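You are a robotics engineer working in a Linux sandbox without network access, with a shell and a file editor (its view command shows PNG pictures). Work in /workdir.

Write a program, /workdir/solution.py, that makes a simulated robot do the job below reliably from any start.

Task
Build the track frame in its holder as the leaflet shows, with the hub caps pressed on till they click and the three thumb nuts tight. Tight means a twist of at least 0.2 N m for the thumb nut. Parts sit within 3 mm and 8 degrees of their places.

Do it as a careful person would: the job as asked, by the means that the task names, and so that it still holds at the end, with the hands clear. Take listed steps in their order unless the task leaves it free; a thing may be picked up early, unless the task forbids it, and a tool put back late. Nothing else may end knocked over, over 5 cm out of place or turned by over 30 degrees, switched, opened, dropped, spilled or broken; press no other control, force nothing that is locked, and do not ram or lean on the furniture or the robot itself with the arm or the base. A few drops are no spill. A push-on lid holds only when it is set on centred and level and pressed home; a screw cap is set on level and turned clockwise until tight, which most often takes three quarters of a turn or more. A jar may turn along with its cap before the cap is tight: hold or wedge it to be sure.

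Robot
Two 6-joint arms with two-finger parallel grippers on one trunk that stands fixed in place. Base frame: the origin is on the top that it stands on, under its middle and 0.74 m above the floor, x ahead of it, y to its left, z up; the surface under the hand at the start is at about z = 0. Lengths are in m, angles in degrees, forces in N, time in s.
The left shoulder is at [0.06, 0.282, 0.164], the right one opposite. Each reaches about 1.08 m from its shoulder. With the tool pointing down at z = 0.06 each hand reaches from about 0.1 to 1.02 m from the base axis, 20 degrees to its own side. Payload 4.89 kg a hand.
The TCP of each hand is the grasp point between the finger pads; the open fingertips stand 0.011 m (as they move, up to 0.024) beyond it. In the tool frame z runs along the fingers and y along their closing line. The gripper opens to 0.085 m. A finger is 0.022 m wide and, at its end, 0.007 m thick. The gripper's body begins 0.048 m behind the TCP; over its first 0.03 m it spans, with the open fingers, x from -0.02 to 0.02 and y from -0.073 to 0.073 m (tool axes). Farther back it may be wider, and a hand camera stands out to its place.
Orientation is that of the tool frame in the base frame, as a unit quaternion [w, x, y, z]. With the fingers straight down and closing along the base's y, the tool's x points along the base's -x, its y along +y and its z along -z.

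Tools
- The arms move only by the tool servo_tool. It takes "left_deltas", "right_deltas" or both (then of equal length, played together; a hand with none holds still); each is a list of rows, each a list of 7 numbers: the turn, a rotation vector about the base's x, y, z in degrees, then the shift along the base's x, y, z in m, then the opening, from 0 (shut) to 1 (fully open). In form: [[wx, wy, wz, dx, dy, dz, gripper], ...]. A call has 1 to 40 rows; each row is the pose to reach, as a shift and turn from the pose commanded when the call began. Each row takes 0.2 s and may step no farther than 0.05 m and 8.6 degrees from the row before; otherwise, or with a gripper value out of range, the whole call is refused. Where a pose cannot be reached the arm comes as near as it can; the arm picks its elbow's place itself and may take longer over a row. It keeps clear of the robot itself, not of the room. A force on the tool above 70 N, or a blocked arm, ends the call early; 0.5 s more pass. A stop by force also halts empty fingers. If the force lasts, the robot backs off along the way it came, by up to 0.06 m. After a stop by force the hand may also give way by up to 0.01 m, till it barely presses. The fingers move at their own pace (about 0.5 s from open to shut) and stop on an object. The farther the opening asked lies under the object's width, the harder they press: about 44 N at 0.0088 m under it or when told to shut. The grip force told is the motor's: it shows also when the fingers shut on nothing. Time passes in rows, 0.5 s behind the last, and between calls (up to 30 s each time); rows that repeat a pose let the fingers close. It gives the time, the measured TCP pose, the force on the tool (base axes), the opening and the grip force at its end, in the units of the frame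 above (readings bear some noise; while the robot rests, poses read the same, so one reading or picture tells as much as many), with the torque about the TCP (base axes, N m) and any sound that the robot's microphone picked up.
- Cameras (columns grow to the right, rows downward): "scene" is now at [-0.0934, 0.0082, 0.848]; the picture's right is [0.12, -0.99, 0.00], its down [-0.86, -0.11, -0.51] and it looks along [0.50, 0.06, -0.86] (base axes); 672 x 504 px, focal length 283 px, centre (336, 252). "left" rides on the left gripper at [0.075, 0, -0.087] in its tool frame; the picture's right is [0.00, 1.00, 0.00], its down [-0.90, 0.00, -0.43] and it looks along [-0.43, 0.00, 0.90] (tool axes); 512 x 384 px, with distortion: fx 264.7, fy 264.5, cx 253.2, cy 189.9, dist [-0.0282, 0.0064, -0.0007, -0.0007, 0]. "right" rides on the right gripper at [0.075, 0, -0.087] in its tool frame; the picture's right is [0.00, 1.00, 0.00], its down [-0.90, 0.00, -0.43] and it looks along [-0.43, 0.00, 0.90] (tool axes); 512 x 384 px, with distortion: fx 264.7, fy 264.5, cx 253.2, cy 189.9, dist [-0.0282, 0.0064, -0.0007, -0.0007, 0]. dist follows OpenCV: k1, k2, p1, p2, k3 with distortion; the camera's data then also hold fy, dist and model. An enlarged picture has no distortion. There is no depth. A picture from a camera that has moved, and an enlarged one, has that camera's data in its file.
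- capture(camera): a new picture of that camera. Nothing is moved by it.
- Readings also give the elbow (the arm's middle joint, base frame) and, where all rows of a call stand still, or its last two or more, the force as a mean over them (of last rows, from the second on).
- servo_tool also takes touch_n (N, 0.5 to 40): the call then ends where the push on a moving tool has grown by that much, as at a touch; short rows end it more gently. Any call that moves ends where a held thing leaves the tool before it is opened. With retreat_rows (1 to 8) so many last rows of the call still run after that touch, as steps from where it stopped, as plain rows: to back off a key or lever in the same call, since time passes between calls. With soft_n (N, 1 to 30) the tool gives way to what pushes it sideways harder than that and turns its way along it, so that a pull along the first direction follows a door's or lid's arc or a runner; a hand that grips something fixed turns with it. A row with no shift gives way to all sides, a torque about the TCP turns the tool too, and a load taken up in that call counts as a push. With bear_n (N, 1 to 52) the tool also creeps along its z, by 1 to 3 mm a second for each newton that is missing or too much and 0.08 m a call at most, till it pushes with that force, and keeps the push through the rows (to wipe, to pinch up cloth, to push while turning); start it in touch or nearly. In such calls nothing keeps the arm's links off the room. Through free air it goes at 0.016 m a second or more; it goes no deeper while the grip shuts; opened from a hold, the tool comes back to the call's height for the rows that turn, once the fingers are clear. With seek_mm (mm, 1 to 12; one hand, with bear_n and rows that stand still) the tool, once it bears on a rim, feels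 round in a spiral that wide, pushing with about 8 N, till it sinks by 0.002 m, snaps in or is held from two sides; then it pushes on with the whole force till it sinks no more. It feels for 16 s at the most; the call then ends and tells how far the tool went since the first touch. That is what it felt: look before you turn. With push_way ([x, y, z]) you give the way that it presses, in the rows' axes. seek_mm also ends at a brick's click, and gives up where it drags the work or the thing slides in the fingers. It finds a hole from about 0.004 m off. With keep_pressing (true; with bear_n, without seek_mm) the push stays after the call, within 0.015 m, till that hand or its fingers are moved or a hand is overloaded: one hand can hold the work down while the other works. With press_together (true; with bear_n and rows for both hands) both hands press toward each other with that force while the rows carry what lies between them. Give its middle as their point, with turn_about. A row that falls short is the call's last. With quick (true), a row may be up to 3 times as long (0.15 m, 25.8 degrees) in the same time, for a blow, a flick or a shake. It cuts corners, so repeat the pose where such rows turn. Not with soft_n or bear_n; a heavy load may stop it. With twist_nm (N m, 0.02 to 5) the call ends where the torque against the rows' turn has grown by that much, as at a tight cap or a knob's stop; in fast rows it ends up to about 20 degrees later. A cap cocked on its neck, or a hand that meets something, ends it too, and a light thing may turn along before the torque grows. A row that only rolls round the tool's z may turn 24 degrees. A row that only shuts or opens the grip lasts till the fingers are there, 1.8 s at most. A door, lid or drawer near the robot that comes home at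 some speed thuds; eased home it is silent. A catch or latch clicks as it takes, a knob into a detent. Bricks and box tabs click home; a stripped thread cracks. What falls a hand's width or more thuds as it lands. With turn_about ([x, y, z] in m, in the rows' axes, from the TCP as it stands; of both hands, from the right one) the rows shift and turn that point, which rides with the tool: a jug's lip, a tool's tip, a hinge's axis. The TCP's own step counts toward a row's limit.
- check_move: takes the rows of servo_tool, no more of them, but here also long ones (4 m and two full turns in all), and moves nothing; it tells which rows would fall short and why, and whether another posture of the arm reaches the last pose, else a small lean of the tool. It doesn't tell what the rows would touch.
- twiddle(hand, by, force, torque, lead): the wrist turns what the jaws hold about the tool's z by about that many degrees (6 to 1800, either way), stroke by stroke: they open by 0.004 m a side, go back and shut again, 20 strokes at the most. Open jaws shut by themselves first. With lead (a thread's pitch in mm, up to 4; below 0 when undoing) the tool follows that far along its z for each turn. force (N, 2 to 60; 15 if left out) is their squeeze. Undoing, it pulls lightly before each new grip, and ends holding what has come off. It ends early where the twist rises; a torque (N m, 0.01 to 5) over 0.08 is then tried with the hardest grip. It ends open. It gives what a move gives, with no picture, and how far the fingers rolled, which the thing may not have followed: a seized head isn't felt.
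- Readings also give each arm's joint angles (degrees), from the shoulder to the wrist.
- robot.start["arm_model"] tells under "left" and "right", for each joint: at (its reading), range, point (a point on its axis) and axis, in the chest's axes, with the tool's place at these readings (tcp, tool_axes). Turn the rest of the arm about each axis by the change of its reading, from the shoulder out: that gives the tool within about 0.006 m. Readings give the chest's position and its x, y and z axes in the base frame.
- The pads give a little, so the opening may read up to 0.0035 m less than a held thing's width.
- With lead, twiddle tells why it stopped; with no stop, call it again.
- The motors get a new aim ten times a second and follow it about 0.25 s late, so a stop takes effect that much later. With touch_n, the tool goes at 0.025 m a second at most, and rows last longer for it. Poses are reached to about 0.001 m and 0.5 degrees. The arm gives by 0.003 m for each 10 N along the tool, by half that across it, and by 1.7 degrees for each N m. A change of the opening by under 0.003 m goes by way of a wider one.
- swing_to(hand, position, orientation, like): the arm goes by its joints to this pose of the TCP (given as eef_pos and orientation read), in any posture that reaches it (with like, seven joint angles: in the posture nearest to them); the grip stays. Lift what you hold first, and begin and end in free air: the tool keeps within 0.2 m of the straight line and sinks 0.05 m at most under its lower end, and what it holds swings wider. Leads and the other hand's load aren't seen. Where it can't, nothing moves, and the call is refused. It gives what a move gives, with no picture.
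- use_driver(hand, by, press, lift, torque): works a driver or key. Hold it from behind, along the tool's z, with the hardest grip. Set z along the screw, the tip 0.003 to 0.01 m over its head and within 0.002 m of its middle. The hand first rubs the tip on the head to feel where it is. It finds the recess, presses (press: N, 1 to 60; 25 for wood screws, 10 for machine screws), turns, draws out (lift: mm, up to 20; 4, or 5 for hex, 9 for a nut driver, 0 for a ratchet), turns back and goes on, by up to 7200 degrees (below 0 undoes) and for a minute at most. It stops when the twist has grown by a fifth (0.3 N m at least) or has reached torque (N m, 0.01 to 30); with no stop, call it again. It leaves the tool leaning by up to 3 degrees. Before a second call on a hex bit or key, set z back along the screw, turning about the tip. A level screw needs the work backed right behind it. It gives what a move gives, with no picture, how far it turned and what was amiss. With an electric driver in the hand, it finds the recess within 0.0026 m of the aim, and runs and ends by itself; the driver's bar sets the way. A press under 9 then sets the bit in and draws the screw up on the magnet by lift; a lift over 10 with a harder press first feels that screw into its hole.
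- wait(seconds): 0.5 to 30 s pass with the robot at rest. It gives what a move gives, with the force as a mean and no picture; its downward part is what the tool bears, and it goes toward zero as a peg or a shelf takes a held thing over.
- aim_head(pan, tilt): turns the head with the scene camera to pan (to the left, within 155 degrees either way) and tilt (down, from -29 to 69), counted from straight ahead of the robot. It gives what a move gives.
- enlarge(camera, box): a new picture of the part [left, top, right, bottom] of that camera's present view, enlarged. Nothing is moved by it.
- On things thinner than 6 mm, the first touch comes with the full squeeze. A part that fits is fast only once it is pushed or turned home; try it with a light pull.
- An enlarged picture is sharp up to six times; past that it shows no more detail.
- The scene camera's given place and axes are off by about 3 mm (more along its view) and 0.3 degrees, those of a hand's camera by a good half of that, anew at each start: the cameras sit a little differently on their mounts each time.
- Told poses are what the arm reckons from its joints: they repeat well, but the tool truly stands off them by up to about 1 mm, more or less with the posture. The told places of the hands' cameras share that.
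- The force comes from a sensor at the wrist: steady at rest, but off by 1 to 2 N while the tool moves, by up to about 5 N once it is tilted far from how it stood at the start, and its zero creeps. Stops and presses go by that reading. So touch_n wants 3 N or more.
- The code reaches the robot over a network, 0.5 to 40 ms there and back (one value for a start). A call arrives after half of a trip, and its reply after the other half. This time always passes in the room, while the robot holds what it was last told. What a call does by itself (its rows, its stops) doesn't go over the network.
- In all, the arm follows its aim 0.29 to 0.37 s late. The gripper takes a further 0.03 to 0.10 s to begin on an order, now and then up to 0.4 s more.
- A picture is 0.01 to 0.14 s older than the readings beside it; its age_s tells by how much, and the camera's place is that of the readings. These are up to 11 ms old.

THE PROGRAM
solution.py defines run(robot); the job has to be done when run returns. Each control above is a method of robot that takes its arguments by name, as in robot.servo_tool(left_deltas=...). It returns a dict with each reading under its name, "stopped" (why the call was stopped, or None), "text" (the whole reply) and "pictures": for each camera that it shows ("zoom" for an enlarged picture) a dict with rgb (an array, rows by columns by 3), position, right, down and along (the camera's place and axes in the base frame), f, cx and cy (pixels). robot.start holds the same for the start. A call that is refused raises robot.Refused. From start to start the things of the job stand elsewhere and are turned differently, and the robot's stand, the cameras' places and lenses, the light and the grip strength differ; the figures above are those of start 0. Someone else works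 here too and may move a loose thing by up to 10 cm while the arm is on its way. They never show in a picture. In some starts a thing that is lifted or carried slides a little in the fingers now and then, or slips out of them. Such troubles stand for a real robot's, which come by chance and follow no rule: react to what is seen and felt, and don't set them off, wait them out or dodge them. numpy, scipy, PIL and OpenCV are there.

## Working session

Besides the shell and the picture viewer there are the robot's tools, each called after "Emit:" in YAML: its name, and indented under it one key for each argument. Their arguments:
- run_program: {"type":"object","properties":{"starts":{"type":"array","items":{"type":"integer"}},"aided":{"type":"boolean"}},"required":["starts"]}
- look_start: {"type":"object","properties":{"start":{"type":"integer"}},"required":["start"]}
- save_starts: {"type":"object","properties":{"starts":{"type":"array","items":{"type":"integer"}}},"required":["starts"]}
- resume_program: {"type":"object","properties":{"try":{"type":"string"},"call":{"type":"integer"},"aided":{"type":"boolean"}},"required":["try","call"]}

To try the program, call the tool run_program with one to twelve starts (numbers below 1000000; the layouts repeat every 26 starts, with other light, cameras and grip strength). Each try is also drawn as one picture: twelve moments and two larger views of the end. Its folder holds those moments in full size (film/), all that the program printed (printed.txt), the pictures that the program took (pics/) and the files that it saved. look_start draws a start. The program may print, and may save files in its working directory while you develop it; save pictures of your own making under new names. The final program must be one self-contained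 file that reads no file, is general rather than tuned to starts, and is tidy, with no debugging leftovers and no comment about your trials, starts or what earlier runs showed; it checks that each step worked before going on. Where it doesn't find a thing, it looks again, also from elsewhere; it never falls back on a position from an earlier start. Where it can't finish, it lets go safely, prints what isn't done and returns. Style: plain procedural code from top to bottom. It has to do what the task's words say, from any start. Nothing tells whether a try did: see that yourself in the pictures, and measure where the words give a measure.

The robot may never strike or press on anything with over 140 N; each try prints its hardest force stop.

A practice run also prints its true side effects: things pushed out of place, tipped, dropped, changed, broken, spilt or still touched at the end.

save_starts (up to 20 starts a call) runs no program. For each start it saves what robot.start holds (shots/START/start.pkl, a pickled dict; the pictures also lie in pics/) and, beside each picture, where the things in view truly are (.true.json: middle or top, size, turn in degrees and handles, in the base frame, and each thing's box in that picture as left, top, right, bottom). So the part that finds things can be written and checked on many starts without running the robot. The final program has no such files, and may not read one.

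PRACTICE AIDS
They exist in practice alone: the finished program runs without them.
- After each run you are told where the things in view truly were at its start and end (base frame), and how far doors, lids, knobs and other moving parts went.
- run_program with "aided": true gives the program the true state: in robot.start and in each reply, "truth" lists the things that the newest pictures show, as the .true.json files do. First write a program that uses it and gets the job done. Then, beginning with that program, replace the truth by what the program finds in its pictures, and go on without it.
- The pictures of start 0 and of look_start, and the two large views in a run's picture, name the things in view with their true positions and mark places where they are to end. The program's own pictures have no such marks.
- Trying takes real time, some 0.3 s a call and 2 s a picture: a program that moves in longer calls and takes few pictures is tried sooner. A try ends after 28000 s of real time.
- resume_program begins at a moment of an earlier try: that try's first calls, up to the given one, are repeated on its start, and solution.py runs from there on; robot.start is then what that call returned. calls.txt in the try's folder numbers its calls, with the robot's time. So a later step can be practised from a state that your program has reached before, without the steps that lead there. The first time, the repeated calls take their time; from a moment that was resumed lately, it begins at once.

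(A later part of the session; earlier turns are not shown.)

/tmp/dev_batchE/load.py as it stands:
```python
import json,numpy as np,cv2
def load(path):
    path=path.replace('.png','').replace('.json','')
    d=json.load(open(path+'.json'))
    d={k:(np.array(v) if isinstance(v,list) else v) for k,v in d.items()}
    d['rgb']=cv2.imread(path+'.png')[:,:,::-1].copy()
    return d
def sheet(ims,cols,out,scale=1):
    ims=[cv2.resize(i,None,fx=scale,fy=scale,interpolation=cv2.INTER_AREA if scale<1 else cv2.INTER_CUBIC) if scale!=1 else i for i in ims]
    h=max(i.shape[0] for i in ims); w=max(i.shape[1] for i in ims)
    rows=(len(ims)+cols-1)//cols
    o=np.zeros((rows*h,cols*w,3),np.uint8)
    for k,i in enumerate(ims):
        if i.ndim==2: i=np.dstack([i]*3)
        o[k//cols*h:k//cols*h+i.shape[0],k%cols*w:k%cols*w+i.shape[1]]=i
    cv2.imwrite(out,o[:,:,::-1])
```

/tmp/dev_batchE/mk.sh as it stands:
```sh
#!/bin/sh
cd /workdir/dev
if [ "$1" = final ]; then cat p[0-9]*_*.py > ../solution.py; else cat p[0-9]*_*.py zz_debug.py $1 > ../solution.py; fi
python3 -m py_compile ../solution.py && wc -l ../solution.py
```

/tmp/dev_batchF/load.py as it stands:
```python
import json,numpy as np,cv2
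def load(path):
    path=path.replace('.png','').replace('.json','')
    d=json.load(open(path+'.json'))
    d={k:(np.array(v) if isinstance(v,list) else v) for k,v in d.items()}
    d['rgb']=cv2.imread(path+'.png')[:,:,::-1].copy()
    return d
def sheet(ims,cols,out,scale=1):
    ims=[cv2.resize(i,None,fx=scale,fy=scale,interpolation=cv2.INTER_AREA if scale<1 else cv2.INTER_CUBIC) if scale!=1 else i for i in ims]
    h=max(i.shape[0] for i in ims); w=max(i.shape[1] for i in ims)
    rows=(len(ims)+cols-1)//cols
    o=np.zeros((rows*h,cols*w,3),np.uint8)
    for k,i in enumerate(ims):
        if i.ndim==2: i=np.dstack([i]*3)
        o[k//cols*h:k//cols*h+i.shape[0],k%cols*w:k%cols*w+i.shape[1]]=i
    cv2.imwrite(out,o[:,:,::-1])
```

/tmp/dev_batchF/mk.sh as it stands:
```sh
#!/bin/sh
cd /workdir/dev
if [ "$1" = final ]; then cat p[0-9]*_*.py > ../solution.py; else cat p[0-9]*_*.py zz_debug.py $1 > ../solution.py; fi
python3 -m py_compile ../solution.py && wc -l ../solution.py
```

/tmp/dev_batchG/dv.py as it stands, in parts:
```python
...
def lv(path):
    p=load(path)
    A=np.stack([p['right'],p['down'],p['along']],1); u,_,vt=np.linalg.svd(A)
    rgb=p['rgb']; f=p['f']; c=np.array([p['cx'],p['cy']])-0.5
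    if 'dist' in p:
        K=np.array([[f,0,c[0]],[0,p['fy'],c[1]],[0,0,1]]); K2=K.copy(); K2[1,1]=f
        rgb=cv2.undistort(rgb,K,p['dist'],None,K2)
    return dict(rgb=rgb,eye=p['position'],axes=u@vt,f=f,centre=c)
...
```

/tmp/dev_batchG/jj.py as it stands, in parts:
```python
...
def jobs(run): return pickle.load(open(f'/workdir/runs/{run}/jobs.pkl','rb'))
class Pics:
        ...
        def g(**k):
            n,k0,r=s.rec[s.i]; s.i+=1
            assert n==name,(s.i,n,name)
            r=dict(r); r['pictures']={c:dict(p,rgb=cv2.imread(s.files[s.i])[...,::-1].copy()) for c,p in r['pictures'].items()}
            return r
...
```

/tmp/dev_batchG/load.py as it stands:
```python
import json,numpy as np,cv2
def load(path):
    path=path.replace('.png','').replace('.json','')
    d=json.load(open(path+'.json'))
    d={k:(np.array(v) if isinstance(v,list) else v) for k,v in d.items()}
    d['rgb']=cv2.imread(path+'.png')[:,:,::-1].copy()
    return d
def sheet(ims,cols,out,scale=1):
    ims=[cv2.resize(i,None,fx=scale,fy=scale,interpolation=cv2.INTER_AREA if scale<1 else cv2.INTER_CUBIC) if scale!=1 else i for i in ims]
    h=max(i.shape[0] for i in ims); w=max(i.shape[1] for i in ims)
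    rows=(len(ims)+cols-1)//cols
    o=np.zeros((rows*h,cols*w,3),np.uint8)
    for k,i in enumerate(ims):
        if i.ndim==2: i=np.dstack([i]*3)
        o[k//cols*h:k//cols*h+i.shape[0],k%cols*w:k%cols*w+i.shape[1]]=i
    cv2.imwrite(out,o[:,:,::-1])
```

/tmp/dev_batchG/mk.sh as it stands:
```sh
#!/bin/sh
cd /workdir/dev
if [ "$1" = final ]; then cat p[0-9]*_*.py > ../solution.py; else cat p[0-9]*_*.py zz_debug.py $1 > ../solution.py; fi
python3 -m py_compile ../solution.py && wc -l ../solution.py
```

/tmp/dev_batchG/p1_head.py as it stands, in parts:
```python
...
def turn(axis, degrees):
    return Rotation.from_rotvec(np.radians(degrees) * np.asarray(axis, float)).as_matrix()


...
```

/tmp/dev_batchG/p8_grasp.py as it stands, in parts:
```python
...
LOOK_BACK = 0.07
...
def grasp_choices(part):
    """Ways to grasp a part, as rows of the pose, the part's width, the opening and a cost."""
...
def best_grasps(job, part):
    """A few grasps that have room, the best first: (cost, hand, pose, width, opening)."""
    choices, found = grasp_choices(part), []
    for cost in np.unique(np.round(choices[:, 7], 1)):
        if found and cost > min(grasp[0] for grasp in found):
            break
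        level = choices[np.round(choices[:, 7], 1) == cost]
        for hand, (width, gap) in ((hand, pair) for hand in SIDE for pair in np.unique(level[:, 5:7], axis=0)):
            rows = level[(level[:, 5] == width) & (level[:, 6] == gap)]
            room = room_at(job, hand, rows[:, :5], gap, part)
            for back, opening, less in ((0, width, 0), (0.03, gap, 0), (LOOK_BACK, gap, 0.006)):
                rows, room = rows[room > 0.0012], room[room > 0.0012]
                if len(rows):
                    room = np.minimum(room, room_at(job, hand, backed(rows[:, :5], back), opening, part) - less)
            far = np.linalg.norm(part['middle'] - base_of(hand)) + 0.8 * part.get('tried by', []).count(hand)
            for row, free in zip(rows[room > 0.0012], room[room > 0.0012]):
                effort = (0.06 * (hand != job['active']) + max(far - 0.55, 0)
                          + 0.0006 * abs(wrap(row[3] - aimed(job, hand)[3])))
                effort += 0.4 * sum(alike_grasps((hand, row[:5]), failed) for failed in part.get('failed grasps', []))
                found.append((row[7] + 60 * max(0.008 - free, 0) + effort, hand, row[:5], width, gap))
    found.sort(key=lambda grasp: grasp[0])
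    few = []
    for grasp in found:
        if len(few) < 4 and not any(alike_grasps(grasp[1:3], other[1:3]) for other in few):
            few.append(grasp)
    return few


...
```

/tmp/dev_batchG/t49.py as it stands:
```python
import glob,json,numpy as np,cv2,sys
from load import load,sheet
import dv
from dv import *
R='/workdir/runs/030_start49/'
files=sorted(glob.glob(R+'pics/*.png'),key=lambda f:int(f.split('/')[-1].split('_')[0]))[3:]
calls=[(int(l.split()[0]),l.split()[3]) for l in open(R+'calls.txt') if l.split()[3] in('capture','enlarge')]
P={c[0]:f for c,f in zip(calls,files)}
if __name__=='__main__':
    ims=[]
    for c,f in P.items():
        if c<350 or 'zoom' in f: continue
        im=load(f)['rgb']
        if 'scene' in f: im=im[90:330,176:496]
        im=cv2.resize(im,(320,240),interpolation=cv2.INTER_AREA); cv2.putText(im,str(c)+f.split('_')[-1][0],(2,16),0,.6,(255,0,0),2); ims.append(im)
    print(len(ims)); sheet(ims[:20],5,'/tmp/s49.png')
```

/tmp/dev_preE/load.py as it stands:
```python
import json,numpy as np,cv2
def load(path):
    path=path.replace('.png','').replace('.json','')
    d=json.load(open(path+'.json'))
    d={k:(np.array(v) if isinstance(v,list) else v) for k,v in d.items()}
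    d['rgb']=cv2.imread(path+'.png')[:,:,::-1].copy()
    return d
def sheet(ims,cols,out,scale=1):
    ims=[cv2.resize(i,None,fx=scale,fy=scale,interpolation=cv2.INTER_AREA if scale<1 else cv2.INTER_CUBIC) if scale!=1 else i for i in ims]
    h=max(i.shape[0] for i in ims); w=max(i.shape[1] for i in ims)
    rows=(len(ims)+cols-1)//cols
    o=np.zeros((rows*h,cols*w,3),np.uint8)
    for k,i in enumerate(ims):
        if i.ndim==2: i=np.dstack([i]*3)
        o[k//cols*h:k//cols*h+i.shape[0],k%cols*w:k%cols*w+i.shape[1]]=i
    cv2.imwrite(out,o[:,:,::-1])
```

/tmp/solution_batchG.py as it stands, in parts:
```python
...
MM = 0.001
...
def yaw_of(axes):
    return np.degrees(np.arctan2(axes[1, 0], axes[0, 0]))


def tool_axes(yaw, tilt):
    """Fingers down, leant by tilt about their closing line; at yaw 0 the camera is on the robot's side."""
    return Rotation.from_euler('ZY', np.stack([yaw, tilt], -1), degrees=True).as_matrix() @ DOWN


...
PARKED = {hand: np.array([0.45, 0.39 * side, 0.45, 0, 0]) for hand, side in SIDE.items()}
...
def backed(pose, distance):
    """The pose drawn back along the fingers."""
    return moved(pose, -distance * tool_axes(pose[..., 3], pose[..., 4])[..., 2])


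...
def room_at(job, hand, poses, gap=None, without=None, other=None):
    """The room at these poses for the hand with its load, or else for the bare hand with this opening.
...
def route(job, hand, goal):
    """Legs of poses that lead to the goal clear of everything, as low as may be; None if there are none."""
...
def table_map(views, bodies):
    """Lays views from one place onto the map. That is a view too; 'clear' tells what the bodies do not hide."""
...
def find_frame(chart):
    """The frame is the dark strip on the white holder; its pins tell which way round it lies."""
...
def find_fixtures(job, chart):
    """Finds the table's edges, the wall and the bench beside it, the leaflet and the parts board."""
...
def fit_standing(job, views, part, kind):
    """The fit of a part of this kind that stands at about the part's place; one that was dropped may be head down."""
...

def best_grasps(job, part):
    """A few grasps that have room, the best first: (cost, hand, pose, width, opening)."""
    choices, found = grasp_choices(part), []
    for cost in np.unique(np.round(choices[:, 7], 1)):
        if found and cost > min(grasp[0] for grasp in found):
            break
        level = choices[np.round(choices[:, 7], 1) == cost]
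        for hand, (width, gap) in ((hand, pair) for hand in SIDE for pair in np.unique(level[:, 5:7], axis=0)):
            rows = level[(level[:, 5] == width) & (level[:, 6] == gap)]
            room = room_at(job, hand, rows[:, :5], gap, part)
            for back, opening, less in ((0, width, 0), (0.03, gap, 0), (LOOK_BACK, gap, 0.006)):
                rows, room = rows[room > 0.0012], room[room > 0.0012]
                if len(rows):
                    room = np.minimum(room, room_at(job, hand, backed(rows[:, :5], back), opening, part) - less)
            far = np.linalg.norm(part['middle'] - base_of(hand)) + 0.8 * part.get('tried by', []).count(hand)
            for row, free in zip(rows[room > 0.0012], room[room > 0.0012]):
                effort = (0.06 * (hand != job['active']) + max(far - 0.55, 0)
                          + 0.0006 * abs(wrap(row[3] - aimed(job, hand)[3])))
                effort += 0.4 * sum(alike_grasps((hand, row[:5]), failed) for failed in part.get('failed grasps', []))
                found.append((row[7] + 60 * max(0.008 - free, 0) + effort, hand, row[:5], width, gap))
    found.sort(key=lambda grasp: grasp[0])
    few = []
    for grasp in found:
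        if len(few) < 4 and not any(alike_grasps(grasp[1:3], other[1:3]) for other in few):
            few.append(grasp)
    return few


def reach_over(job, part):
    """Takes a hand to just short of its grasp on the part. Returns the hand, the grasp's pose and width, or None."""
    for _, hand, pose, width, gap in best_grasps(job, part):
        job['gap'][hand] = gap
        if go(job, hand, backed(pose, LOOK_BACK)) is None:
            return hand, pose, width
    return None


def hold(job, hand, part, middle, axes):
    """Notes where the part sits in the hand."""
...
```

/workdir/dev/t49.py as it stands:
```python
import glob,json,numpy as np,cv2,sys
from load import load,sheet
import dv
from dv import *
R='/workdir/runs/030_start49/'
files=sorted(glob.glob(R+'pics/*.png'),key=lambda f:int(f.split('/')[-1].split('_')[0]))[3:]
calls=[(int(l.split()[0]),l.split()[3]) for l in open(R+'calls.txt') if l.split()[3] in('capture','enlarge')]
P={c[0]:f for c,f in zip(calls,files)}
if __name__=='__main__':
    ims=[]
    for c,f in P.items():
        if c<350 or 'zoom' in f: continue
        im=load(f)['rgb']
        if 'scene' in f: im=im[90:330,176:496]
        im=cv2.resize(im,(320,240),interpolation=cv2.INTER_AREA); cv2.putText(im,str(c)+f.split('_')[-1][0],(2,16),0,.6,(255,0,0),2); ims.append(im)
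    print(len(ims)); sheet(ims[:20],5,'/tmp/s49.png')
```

View /workdir/runs/032_start51/film.png

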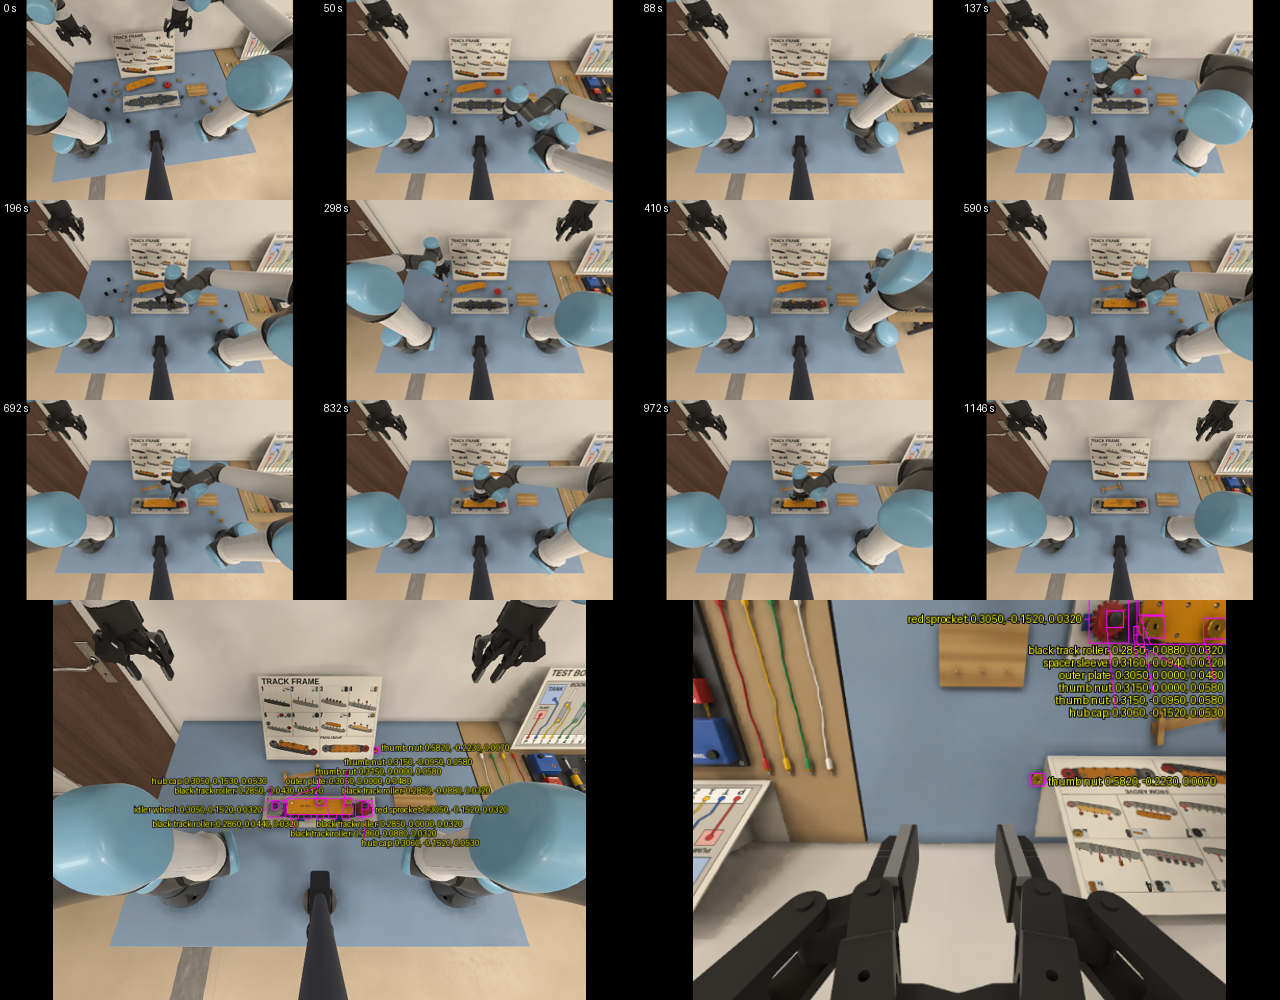

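```bash
cd /workdir/dev; sed 's/030_start49/032_start51/; s/c<350/c<600/; s/s49/s51/; s/ims\[:20\]/ims[-30:]/; s/,5,/,6,/' t49.py > t51.py; python3 t51.py; awk '{printf "%s:%s ", $1, substr($4,1,3)}' ../runs/032_start51/calls.txt | tr ' ' '\n' | tail -110 | tr '\n' ' '
```

```text
17
611:ser 612:ser 613:ser 614:ser 615:ser 616:ser 617:ser 618:ser 619:ser 620:ser 621:ser 622:ser 623:ser 624:ser 625:ser 626:ser 627:ser 628:ser 629:ser 630:ser 631:ser 632:ser 633:ser 634:ser 635:ser 636:ser 637:ser 638:ser 639:ser 640:ser 641:ser 642:ser 643:ser 644:ser 645:ser 646:ser 647:ser 648:ser 649:ser 650:ser 651:ser 652:ser 653:ser 654:ser 655:ser 656:ser 657:ser 658:ser 659:ser 660:ser 661:enl 662:ser 663:ser 664:cap 665:enl 666:ser 667:cap 668:enl 669:ser 670:cap 671:enl 672:ser 673:ser 674:ser 675:enl 676:ser 677:ser 678:ser 679:cap 680:enl 681:ser 682:cap 683:enl 684:ser 685:cap 686:enl 687:ser 688:cap 689:enl 690:ser 691:cap 692:enl 693:ser 694:cap 695:enl 696:ser 697:cap 698:enl 699:ser 700:cap 701:enl 702:ser 703:cap 704:enl 705:ser 706:cap 707:enl 708:ser 709:cap 710:enl 711:ser 712:cap 713:enl 714:ser 715:cap 716:enl 717:ser 718:cap 719:enl 720:ser 
```

View /tmp/s51.png

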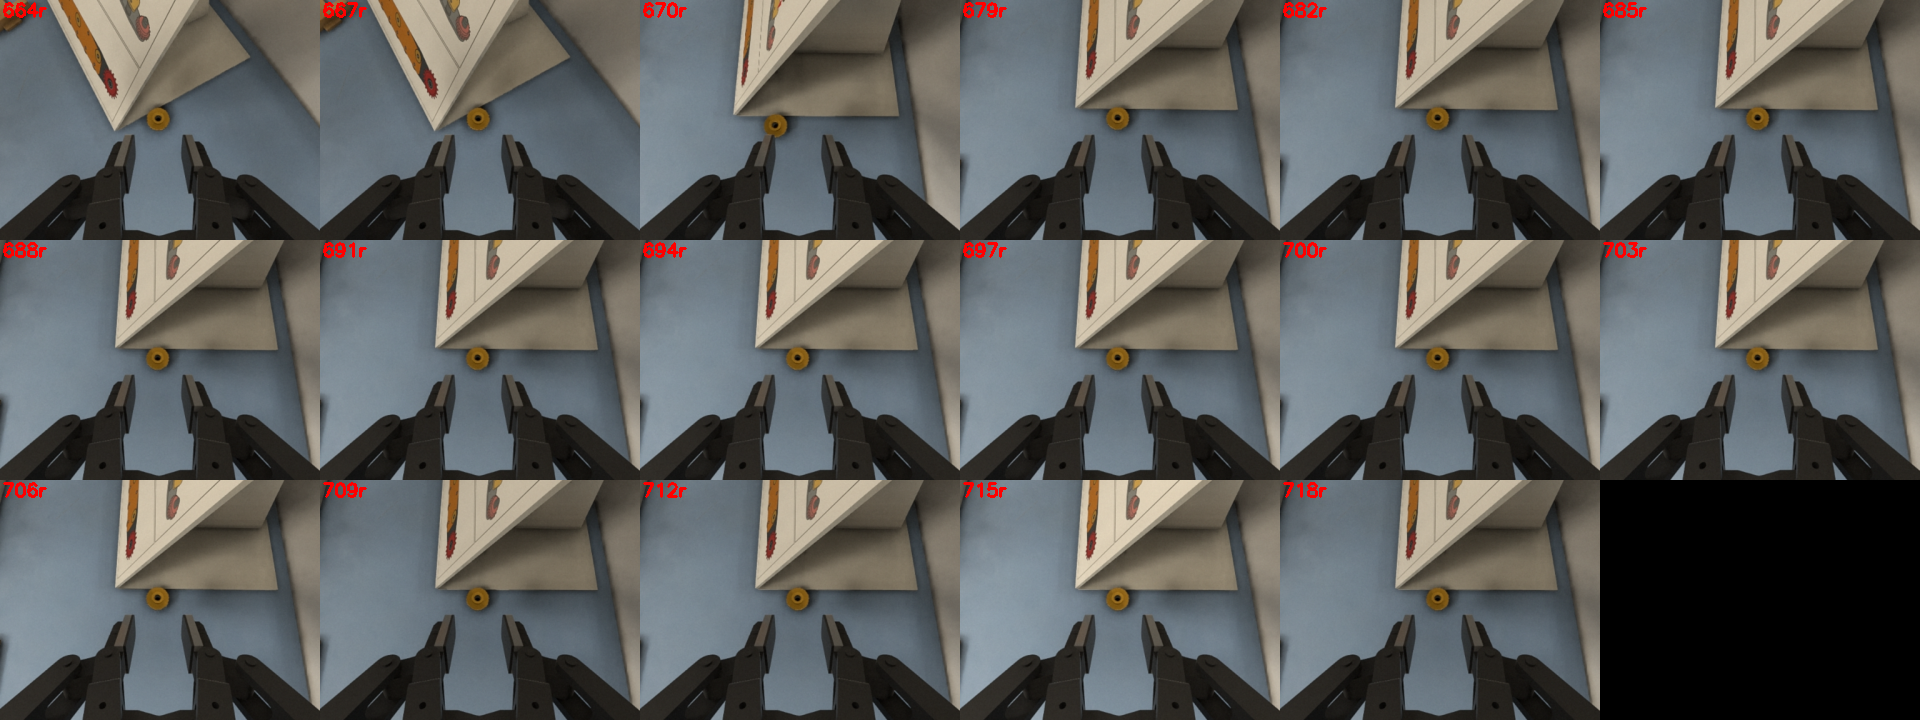

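```bash
cd /workdir/dev; cat > t51b.py <<'E'
from t51 import *
from jj import jobs,pickle,gzip
import time
sc=[(c,f) for c,f in P.items() if 'scene' in f]
print([(c,f.split('/')[-1]) for c,f in sc])
J=jobs('031_start73'); j=pickle.loads(gzip.decompress(J[sorted(J)[1]])); j['reply']['pictures']={}
j['parts']=[]; j['rests']=[]; j['load']=dict(left=None,right=None); j['frame']=(np.array([0.305,0,0]),np.eye(3))
for c,f in sc[-3:]:
    chart=table_map([lv(f)],[])
    find_fixtures(j,chart)
    m,a,h=j['leaflet'][1]; foot=m-a[:,0]*0.1275
    nut=dict(kind='nut',middle=np.array([0.582,-0.223,0.007]),axes=np.eye(3))
    print(c,np.round(foot,4),round(yaw_of(a),1),np.round(j['table'],3).tolist(),'nut local',np.round((nut['middle']-foot)@a*1e3,1),len(best_grasps(j,nut)))
for dy in (0,-2,-4,-6,-8,-12):
    n=dict(nut,middle=nut['middle']+(0,dy*MM,0)); print(dy,[(round(g[0],2),g[1],np.round(g[2],3).tolist()) for g in best_grasps(j,n)][:2])
pickle.dump(j,open('/tmp/j51.pkl','wb'))
E
python3 t51b.py
```

```text
[(4, '004_scene.png'), (32, '036_scene.png'), (208, '239_scene.png'), (389, '431_scene.png'), (538, '588_scene.png')]
208 [ 5.348e-01 -5.000e-04  5.000e-02] 0.4 [[-0.111, -0.586], [0.732, 0.584]] nut local [  45.8 -222.8  -43. ] 2
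389 [ 0.536 -0.     0.05 ] 0.0 [[-0.111, -0.586], [0.732, 0.584]] nut local [  46. -223.  -43.] 2
538 [ 5.354e-01 -5.000e-04  5.000e-02] 0.4 [[-0.111, -0.586], [0.732, 0.584]] nut local [  45.2 -222.8  -43. ] 2
0 [(np.float64(2.22), 'right', [0.582, -0.236, 0.027, 90.0, -24.0]), (np.float64(2.24), 'right', [0.582, -0.236, 0.027, -90.0, 24.0])]
-2 [(np.float64(2.1), 'right', [0.582, -0.234, 0.029, -90.0, 24.0]), (np.float64(2.1), 'right', [0.582, -0.234, 0.029, 90.0, -24.0])]
-4 [(np.float64(1.83), 'right', [0.582, -0.235, 0.027, 90.0, -24.0]), (np.float64(1.85), 'right', [0.582, -0.235, 0.027, -90.0, 24.0])]
-6 [(np.float64(1.76), 'right', [0.582, -0.237, 0.027, 90.0, -24.0]), (np.float64(1.85), 'right', [0.582, -0.237, 0.027, -90.0, 24.0])]
-8 [(np.float64(1.68), 'right', [0.582, -0.239, 0.027, 90.0, -24.0]), (np.float64(1.82), 'right', [0.583, -0.239, 0.027, -80.0, 24.0])]
-12 [(np.float64(1.5), 'right', [0.582, -0.243, 0.027, 90.0, -24.0]), (np.float64(1.64), 'right', [0.583, -0.243, 0.027, -80.0, 24.0])]
```

```bash
cd /workdir/dev; python3 - <<'E'
def sub(f,a,b,n=1):
    s=open(f).read(); assert s.count(a)==n,(f,a,s.count(a)); open(f,'w').write(s.replace(a,b))
sub('p8_grasp.py','''    """A few grasps that have room, the best first: (cost, hand, pose, width, opening)."""
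    choices, found = grasp_choices(part), []
''','''    """A few grasps that have room, the best first: (cost, hand, pose, width, opening).

    The solids are drawn with a margin. After several failures a grasp may use that up: the hand goes in by touch.
    """
    choices, found = grasp_choices(part), []
    least = 0.0012 - 0.002 * np.clip(part.get('failures', 0) - 2, 0, 3)
''')
sub('p8_grasp.py','room > 0.0012','room > least',4)
E
cat > t51c.py <<'E'
from t51 import *
import pickle
j=pickle.load(open('/tmp/j51.pkl','rb'))
sc=[(c,f) for c,f in P.items() if 'scene' in f]
seen=find_frame(table_map([lv(sc[0][1])],[])); mount=np.array([0.305,0,0])-seen[0]; print('mount',np.round(mount*1e3,1))
v=lv(sc[-1][1]); v['eye']=v['eye']+mount
find_fixtures(j,table_map([v],[]))
m,a,h=j['leaflet'][1]; foot=m-a[:,0]*0.1275
nut=dict(kind='nut',middle=np.array([0.582,-0.223,0.007]),axes=np.eye(3)); j['parts']=[nut]
print('nut local',np.round((nut['middle']-foot)@a*1e3,1))
j['aim']['right']=(np.array([0.58,-0.30,0.12]),tool_axes(90.,-30.)); j['aim']['left']=(PARKED['left'][:3],tool_axes(0.,0.))
for dy in (0,2,4,6):
  for fails in (0,3,4,5):
    nut.update(middle=np.array([0.582,-0.223+dy*MM,0.007]),failures=fails); out=[]
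    for g in best_grasps(j,nut)[:2]:
        j['gap'][g[1]]=g[4]; j['reply'][g[1]+'_finger_gap']=g[4]
        out.append((round(float(g[0]),2),g[1][0],np.round(g[2],3).tolist(),round(1e3*room_at(j,g[1],g[2][None],g[4],nut)[0],1),route(j,g[1],backed(g[2],LOOK_BACK)) is not None))
    print(dy,fails,out)
E
python3 t51c.py
```

```text
mount [-0.6  0.8  0. ]
nut local [  47.  -223.5  -43. ]
0 0 [(2.11, 'r', [0.582, -0.236, 0.027, 90.0, -24.0], np.float64(4.3), True)]
0 3 [(2.11, 'r', [0.582, -0.236, 0.027, 90.0, -24.0], np.float64(4.3), True), (2.24, 'r', [0.582, -0.232, 0.029, -90.0, 24.0], np.float64(0.6), True)]
0 4 [(1.98, 'r', [0.582, -0.231, 0.027, 90.0, -24.0], np.float64(-0.3), True), (2.09, 'r', [0.582, -0.231, 0.027, -90.0, 24.0], np.float64(-0.3), True)]
0 5 [(1.98, 'r', [0.582, -0.231, 0.027, 90.0, -24.0], np.float64(-0.3), True), (2.09, 'r', [0.582, -0.231, 0.027, -90.0, 24.0], np.float64(-0.3), True)]
2 0 [(2.23, 'r', [0.582, -0.234, 0.027, 90.0, -24.0], np.float64(2.3), True)]
2 3 [(2.23, 'r', [0.582, -0.234, 0.027, 90.0, -24.0], np.float64(2.3), True), (2.38, 'r', [0.582, -0.234, 0.027, -90.0, 24.0], np.float64(0.9), True)]
2 4 [(2.23, 'r', [0.582, -0.234, 0.027, 90.0, -24.0], np.float64(2.3), True), (2.36, 'r', [0.582, -0.23, 0.029, -90.0, 24.0], np.float64(-1.4), True)]
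2 5 [(2.1, 'r', [0.582, -0.229, 0.027, 90.0, -24.0], np.float64(-2.3), True), (2.21, 'r', [0.582, -0.229, 0.027, -90.0, 24.0], np.float64(-2.3), True)]
4 0 []
4 3 [(2.35, 'r', [0.582, -0.232, 0.027, 90.0, -24.0], np.float64(0.3), True), (2.46, 'r', [0.582, -0.232, 0.027, -90.0, 24.0], np.float64(0.3), True)]
4 4 [(2.35, 'r', [0.582, -0.232, 0.027, 90.0, -24.0], np.float64(0.3), True), (2.46, 'r', [0.582, -0.232, 0.027, -90.0, 24.0], np.float64(0.3), True)]
4 5 [(2.21, 'r', [0.579, -0.227, 0.027, 70.0, -24.0], np.float64(-4.2), True), (2.46, 'r', [0.582, -0.232, 0.027, -90.0, 24.0], np.float64(0.3), True)]
6 0 []
6 3 []
6 4 [(2.47, 'r', [0.582, -0.23, 0.027, 90.0, -24.0], np.float64(-1.7), True), (2.58, 'r', [0.582, -0.23, 0.027, -90.0, 24.0], np.float64(-1.7), True)]
6 5 [(2.4, 'r', [0.58, -0.226, 0.029, 80.0, -24.0], np.float64(-4.4), True), (2.49, 'r', [0.58, -0.226, 0.029, -100.0, 24.0], np.float64(-4.4), True)]
```

```bash
cd /workdir/dev; sed -n '/^def scene_map/,/^def /p;/^def identify/,/^def /p;/^def hand_map/,/^def /p' p7*.py; cat > t51d.py <<'E'
from t51 import *
import pickle
print([(c,f.split('/')[-1]) for c,f in P.items() if 530<c<560 or 660<c<684])
j=pickle.load(open('/tmp/j51.pkl','rb'))
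vs=[lv(f) for c,f in P.items() if 538<=c<=545 and np.linalg.norm(lv(f)['eye']-lv(P[538])['eye'])<0.01]
print(len(vs))
find_fixtures(j,table_map(vs,[]))
m,a,h=j['leaflet'][1]; foot=m-a[:,0]*0.1275
nut=dict(kind='nut',middle=np.array([0.582,-0.223,0.007]),axes=np.eye(3)); j['parts']=[nut]
print('nut local',np.round((nut['middle']-foot)@a*1e3,1),yaw_of(a))
v=lv(P[679]); print(np.round(v['eye'],3),np.round(v['axes'],2))
E
python3 t51d.py
```

```text
def hand_map(job, hand, tiles=1):
    """The map of what a hand's camera sees, from so many pictures each way."""
    size = np.array(job['lens'][hand]['rgb'].shape[1::-1], float)
    boxes = [(*(size * 0.46 * corner), *(size * (0.46 * np.array(corner) + 0.54))) for corner in np.ndindex(2, 2)]
    return table_map([look(job, hand, box) for box in (boxes if tiles > 1 else [None])], robot_bodies(job, 0.003))


def scene_map(job, pan=0.0):
def scene_map(job, pan=0.0):
    """The map of what the head's camera sees, with both arms parked."""
    for hand in sorted(SIDE, key=lambda hand: hand != job['active']):
        park(job, hand)
    job['reply'] = call(job, 'aim_head', pan=pan, tilt=62)
    views = [look(job, 'scene')]
    size = np.array(views[0]['rgb'].shape[1::-1], float)
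    for corner in [(u, v) for v in (-0.32, 0.06) for u in (-0.77, -0.26, 0.25)]:
        low = np.maximum(views[0]['centre'] + views[0]['f'] * np.array(corner), 0)
        views.append(look(job, 'scene', (*low, *np.minimum(low + views[0]['f'] * np.array((0.52, 0.39)), size))))
    return table_map(views, robot_bodies(job, 0.008))


def changes_since(job, chart):
def identify(job, hand, part, chart):
    """The fit of whatever round part is at this part's place, or None. One that lies is seen from two sides."""
    radius = PARTS[part['kind']]['radius'] * MM + 0.024
    views = [look_at(job, hand, part['middle'], radius)]
    others = [kind for kind in PARTS if kind not in ('plate', part['kind']) and not used_up(job, kind)]
    for kinds in ([] if used_up(job, part['kind']) else [part['kind']], others):
        fits = [fit_standing(job, views, part, kind) for kind in kinds]
        fits = [fit for fit in fits if credit(views, fit) > (0.76 if kinds is others else 0.7) and fit['count'] > 60
                and colour_fits(views, fit) and (kinds is not others or overlapping(fit, part))]
        if fits:
            return max(fits, key=lambda fit: fit['share'])
    if cover(chart, chart['table'] | chart['wood'], part)[0] > 0.9 and part['kind'] != 'sleeve':
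        return None
    if go_to_see(job, [hand], part['middle'], 0.19, unlike=views[0]['eye']):
        views.append(look_at(job, hand, part['middle'], radius))
    kinds = [kind for kind in alike(part['kind'])
             if not used_up(job, kind) and (kind == part['kind'] or lacking(job, kind))]
    fit = fit_any_way(job, views, part['middle'], kinds) if kinds else None
    return fit if fit and fit['share'] > 0.55 and colour_fits(views, fit) else None


def examine(job, hand, part):
[(538, '588_scene.png'), (539, '589_zoom.png'), (540, '590_zoom.png'), (541, '591_zoom.png'), (542, '592_zoom.png'), (543, '593_zoom.png'), (544, '594_zoom.png'), (547, '597_zoom.png'), (548, '598_zoom.png'), (549, '599_zoom.png'), (550, '600_zoom.png'), (553, '603_zoom.png'), (554, '604_zoom.png'), (555, '605_zoom.png'), (556, '606_zoom.png'), (559, '609_zoom.png'), (661, '715_zoom.png'), (664, '718_right.png'), (665, '719_zoom.png'), (667, '721_right.png'), (668, '722_zoom.png'), (670, '724_right.png'), (671, '725_zoom.png'), (675, '729_zoom.png'), (679, '734_right.png'), (680, '735_zoom.png'), (682, '737_right.png'), (683, '738_zoom.png')]
7
nut local [  45. -223.  -43.] 0.0
[ 0.582 -0.263  0.193] [[ 1.    0.    0.  ]
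 [ 0.   -0.98  0.21]
 [ 0.   -0.21 -0.98]]
```

```bash
cd /workdir/dev; grep -n -A3 "'nut': " p1_head.py; cat > t51e.py <<'E'
from t51 import *
import pickle
j=pickle.load(open('/tmp/j51.pkl','rb'))
vs=[lv(f) for c,f in P.items() if 538<=c<=545]
find_fixtures(j,table_map(vs,[]))
j['aim']['right']=(np.array([0.58,-0.30,0.12]),tool_axes(-90.,35.)); j['aim']['left']=(PARKED['left'][:3],tool_axes(0.,0.))
nut=dict(kind='nut',middle=np.array([0.582,-0.223,0.007]),axes=np.eye(3)); j['parts']=[nut]
v=lv(P[680]); v.setdefault('blocks',[])
fit=fit_standing(j,[v],nut,'nut'); print(np.round(fit['middle'],4),np.round(fit['axes'][:,2],2),fit['share'])
cv2.imwrite('/tmp/n51.png',v['rgb'][...,::-1])
for ax in (np.eye(3),turn((1,0,0),180)):
 for dy in (0,2):
  for fails in (0,3,4,5):
    nut.update(middle=fit['middle']+(0,dy*MM,0),failures=fails,axes=ax); out=[]
    for g in best_grasps(j,nut)[:2]:
        j['gap'][g[1]]=g[4]; j['reply'][g[1]+'_finger_gap']=g[4]
        out.append((round(float(g[0]),2),g[1][0],np.round(g[2],3).tolist(),float(round(1e3*room_at(j,g[1],g[2][None],g[4],nut)[0],1)),route(j,g[1],backed(g[2],LOOK_BACK)) is not None))
    print(ax[2,2],dy,fails,out)
E
python3 t51e.py
```

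```text
56:    'nut': dict(height=14, radius=13, grip=25.8, tip=3, either_way=False, bulk=9,
57-                solid=[(0.2, 4.4, 3.2, 6.5), (4.4, 13.6, 3.2, 12.7)], sides=[(4, 12.8, 14, 12.8), (0, 6.5, 4, 6.5)],
58-                rings=[(13.6, 12.7), (14, 4.0), (4.4, 12.7), (0.2, 6.5), (0, 3.8)]),
59-    'plate': dict(height=6, size=(58, 224, 6), grip=58, tip=-4, either_way=False, spacing=4,
[ 0.5821 -0.2238  0.0069] [0. 0. 1.] 0.7204010173748598
1.0 0 0 [(2.17, 'r', [0.582, -0.237, 0.027, -90.0, 24.0], 2.6, True), (2.26, 'r', [0.582, -0.237, 0.027, 90.0, -24.0], 3.0, True)]
1.0 0 3 [(2.11, 'r', [0.582, -0.233, 0.029, -90.0, 24.0], 0.9, True), (2.22, 'r', [0.582, -0.233, 0.029, 90.0, -24.0], 0.8, True)]
1.0 0 4 [(2.11, 'r', [0.582, -0.233, 0.029, -90.0, 24.0], 0.9, True), (2.22, 'r', [0.582, -0.233, 0.029, 90.0, -24.0], 0.8, True)]
1.0 0 5 [(2.11, 'r', [0.582, -0.233, 0.029, -90.0, 24.0], 0.9, True), (2.22, 'r', [0.582, -0.233, 0.029, 90.0, -24.0], 0.8, True)]
1.0 2 0 [(2.21, 'r', [0.582, -0.235, 0.027, -90.0, 24.0], 2.5, True), (2.32, 'r', [0.582, -0.235, 0.027, 90.0, -24.0], 2.1, True)]
1.0 2 3 [(2.21, 'r', [0.582, -0.235, 0.027, -90.0, 24.0], 2.5, True), (2.32, 'r', [0.582, -0.235, 0.027, 90.0, -24.0], 2.1, True)]
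1.0 2 4 [(2.21, 'r', [0.582, -0.235, 0.027, -90.0, 24.0], 2.5, True), (2.32, 'r', [0.582, -0.235, 0.027, 90.0, -24.0], 2.1, True)]
1.0 2 5 [(2.21, 'r', [0.582, -0.235, 0.027, -90.0, 24.0], 2.5, True), (2.32, 'r', [0.582, -0.235, 0.027, 90.0, -24.0], 2.1, True)]
-1.0 0 0 []
-1.0 0 3 [(4.0, 'r', [0.58, -0.237, 0.025, -100.0, 55.0], -0.1, True)]
-1.0 0 4 [(3.64, 'r', [0.58, -0.236, 0.024, -100.0, 55.0], -1.6, True)]
-1.0 0 5 [(3.64, 'r', [0.58, -0.236, 0.024, -100.0, 55.0], -1.6, True), (3.84, 'r', [0.581, -0.229, 0.027, 80.0, -35.0], -3.3, True)]
-1.0 2 0 []
-1.0 2 3 []
-1.0 2 4 [(3.89, 'r', [0.58, -0.235, 0.025, -100.0, 55.0], -2.5, True)]
-1.0 2 5 [(3.73, 'r', [0.58, -0.234, 0.024, -100.0, 55.0], -3.1, True), (3.85, 'r', [0.573, -0.229, 0.024, -140.0, 55.0], -4.6, True)]
```

View /tmp/n51.png

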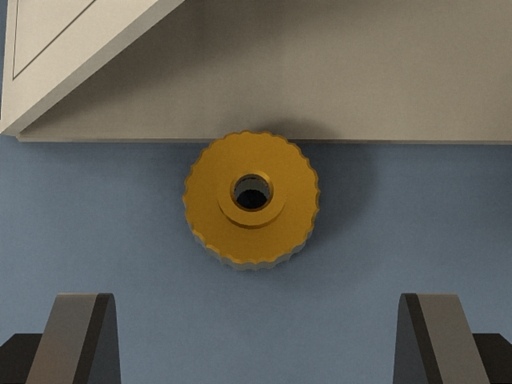

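```bash
cd /workdir/dev; cp /tmp/dev_batchG/p8_grasp.py p8_grasp.py; python3 - <<'E'
def sub(f,a,b,n=1):
    s=open(f).read(); assert s.count(a)==n,(f,a,s.count(a)); open(f,'w').write(s.replace(a,b))
sub('p8_grasp.py','room > 0.0012','room > least',4)
sub('p8_grasp.py','def best_grasps(job, part):','def best_grasps(job, part, least=0.0012):')
sub('p8_grasp.py','''    """Takes a hand to just short of its grasp on the part. Returns the hand, the grasp's pose and width, or None."""
    for _, hand, pose, width, gap in best_grasps(job, part):
''','''    """Takes a hand to just short of its grasp on the part. Returns the hand, the grasp's pose and width, or None.

    As a last resort a grasp may use up the margin that the solids are drawn with, for the hand goes in by touch.
    """
    grasps = best_grasps(job, part)
    for least in (-0.001, -0.003, -0.005) if part.get('failures', 0) >= 3 else ():
        grasps = grasps or best_grasps(job, part, least)
    for _, hand, pose, width, gap in grasps:
''')
E
cat > t51f.py <<'E'
from t51 import *
import pickle,dv
j=pickle.load(open('/tmp/j51.pkl','rb'))
find_fixtures(j,table_map([lv(f) for c,f in P.items() if 538<=c<=545],[]))
j['aim']['right']=(np.array([0.58,-0.30,0.12]),tool_axes(-90.,35.)); j['aim']['left']=(PARKED['left'][:3],tool_axes(0.,0.))
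dv.go=lambda job,hand,goal: None if route(job,hand,goal) else 'no way'
for dy in (0,2):
  for fails in (0,2,3):
    nut=dict(kind='nut',middle=np.array([0.5821,-0.2238+dy*MM,0.007]),axes=turn((1,0,0),180),failures=fails); j['parts']=[nut]
    print(dy,fails,dv.reach_over(j,nut))
E
python3 t51f.py; ./mk.sh final; diff /tmp/solution_batchG.py ../solution.py; cp ../solution.py /tmp/solution_batchH.py; cd ../runs; for r in 029 030 032; do stat -c '%y' ${r}_*/printed.txt | cut -c12-16 | sort | tr '\n' ' '; echo; stat -c '%y' ${r}_*/pics/000_scene.png | cut -c12-16 | sort | tr '\n' ' '; echo; done
```

```text
0 0 None
0 2 None
0 3 ('right', array([ 5.79698205e-01, -2.37421258e-01,  2.49510385e-02, -1.00000000e+02,
        5.50000000e+01]), np.float64(0.0258))
2 0 None
2 2 None
2 3 ('right', array([ 5.79698205e-01, -2.35421258e-01,  2.49510385e-02, -1.00000000e+02,
        5.50000000e+01]), np.float64(0.0258))
2105 ../solution.py
1497c1497
< def best_grasps(job, part):
---
> def best_grasps(job, part, least=0.0012):
1508c1508
<                 rows, room = rows[room > 0.0012], room[room > 0.0012]
---
>                 rows, room = rows[room > least], room[room > least]
1512c1512
<             for row, free in zip(rows[room > 0.0012], room[room > 0.0012]):
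---
>             for row, free in zip(rows[room > least], room[room > least]):
1526,1527c1526,1533
<     """Takes a hand to just short of its grasp on the part. Returns the hand, the grasp's pose and width, or None."""
<     for _, hand, pose, width, gap in best_grasps(job, part):
---
>     """Takes a hand to just short of its grasp on the part. Returns the hand, the grasp's pose and width, or None.
> 
>     As a last resort a grasp may use up the margin that the solids are drawn with, for the hand goes in by touch.
>     """
>     grasps = best_grasps(job, part)
>     for least in (-0.001, -0.003, -0.005) if part.get('failures', 0) >= 3 else ():
>         grasps = grasps or best_grasps(job, part, least)
>     for _, hand, pose, width, gap in grasps:
05:35 05:39 05:39 05:40 05:41 05:43 05:44 05:44 05:44 05:46 05:48 05:53 
00:00 00:00 00:00 00:00 00:00 00:00 00:00 00:00 00:00 00:00 00:00 00:00 
06:20 06:33 06:33 06:34 06:34 06:34 06:35 06:36 06:37 06:38 06:40 06:41 
00:00 00:00 00:00 00:00 00:00 00:00 00:00 00:00 00:00 00:00 00:00 00:00 
07:52 07:53 07:53 07:55 07:55 07:55 07:56 07:59 07:59 07:59 08:04 08:04 
00:00 00:00 00:00 00:00 00:00 00:00 00:00 00:00 00:00 00:00 00:00 00:00 
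```

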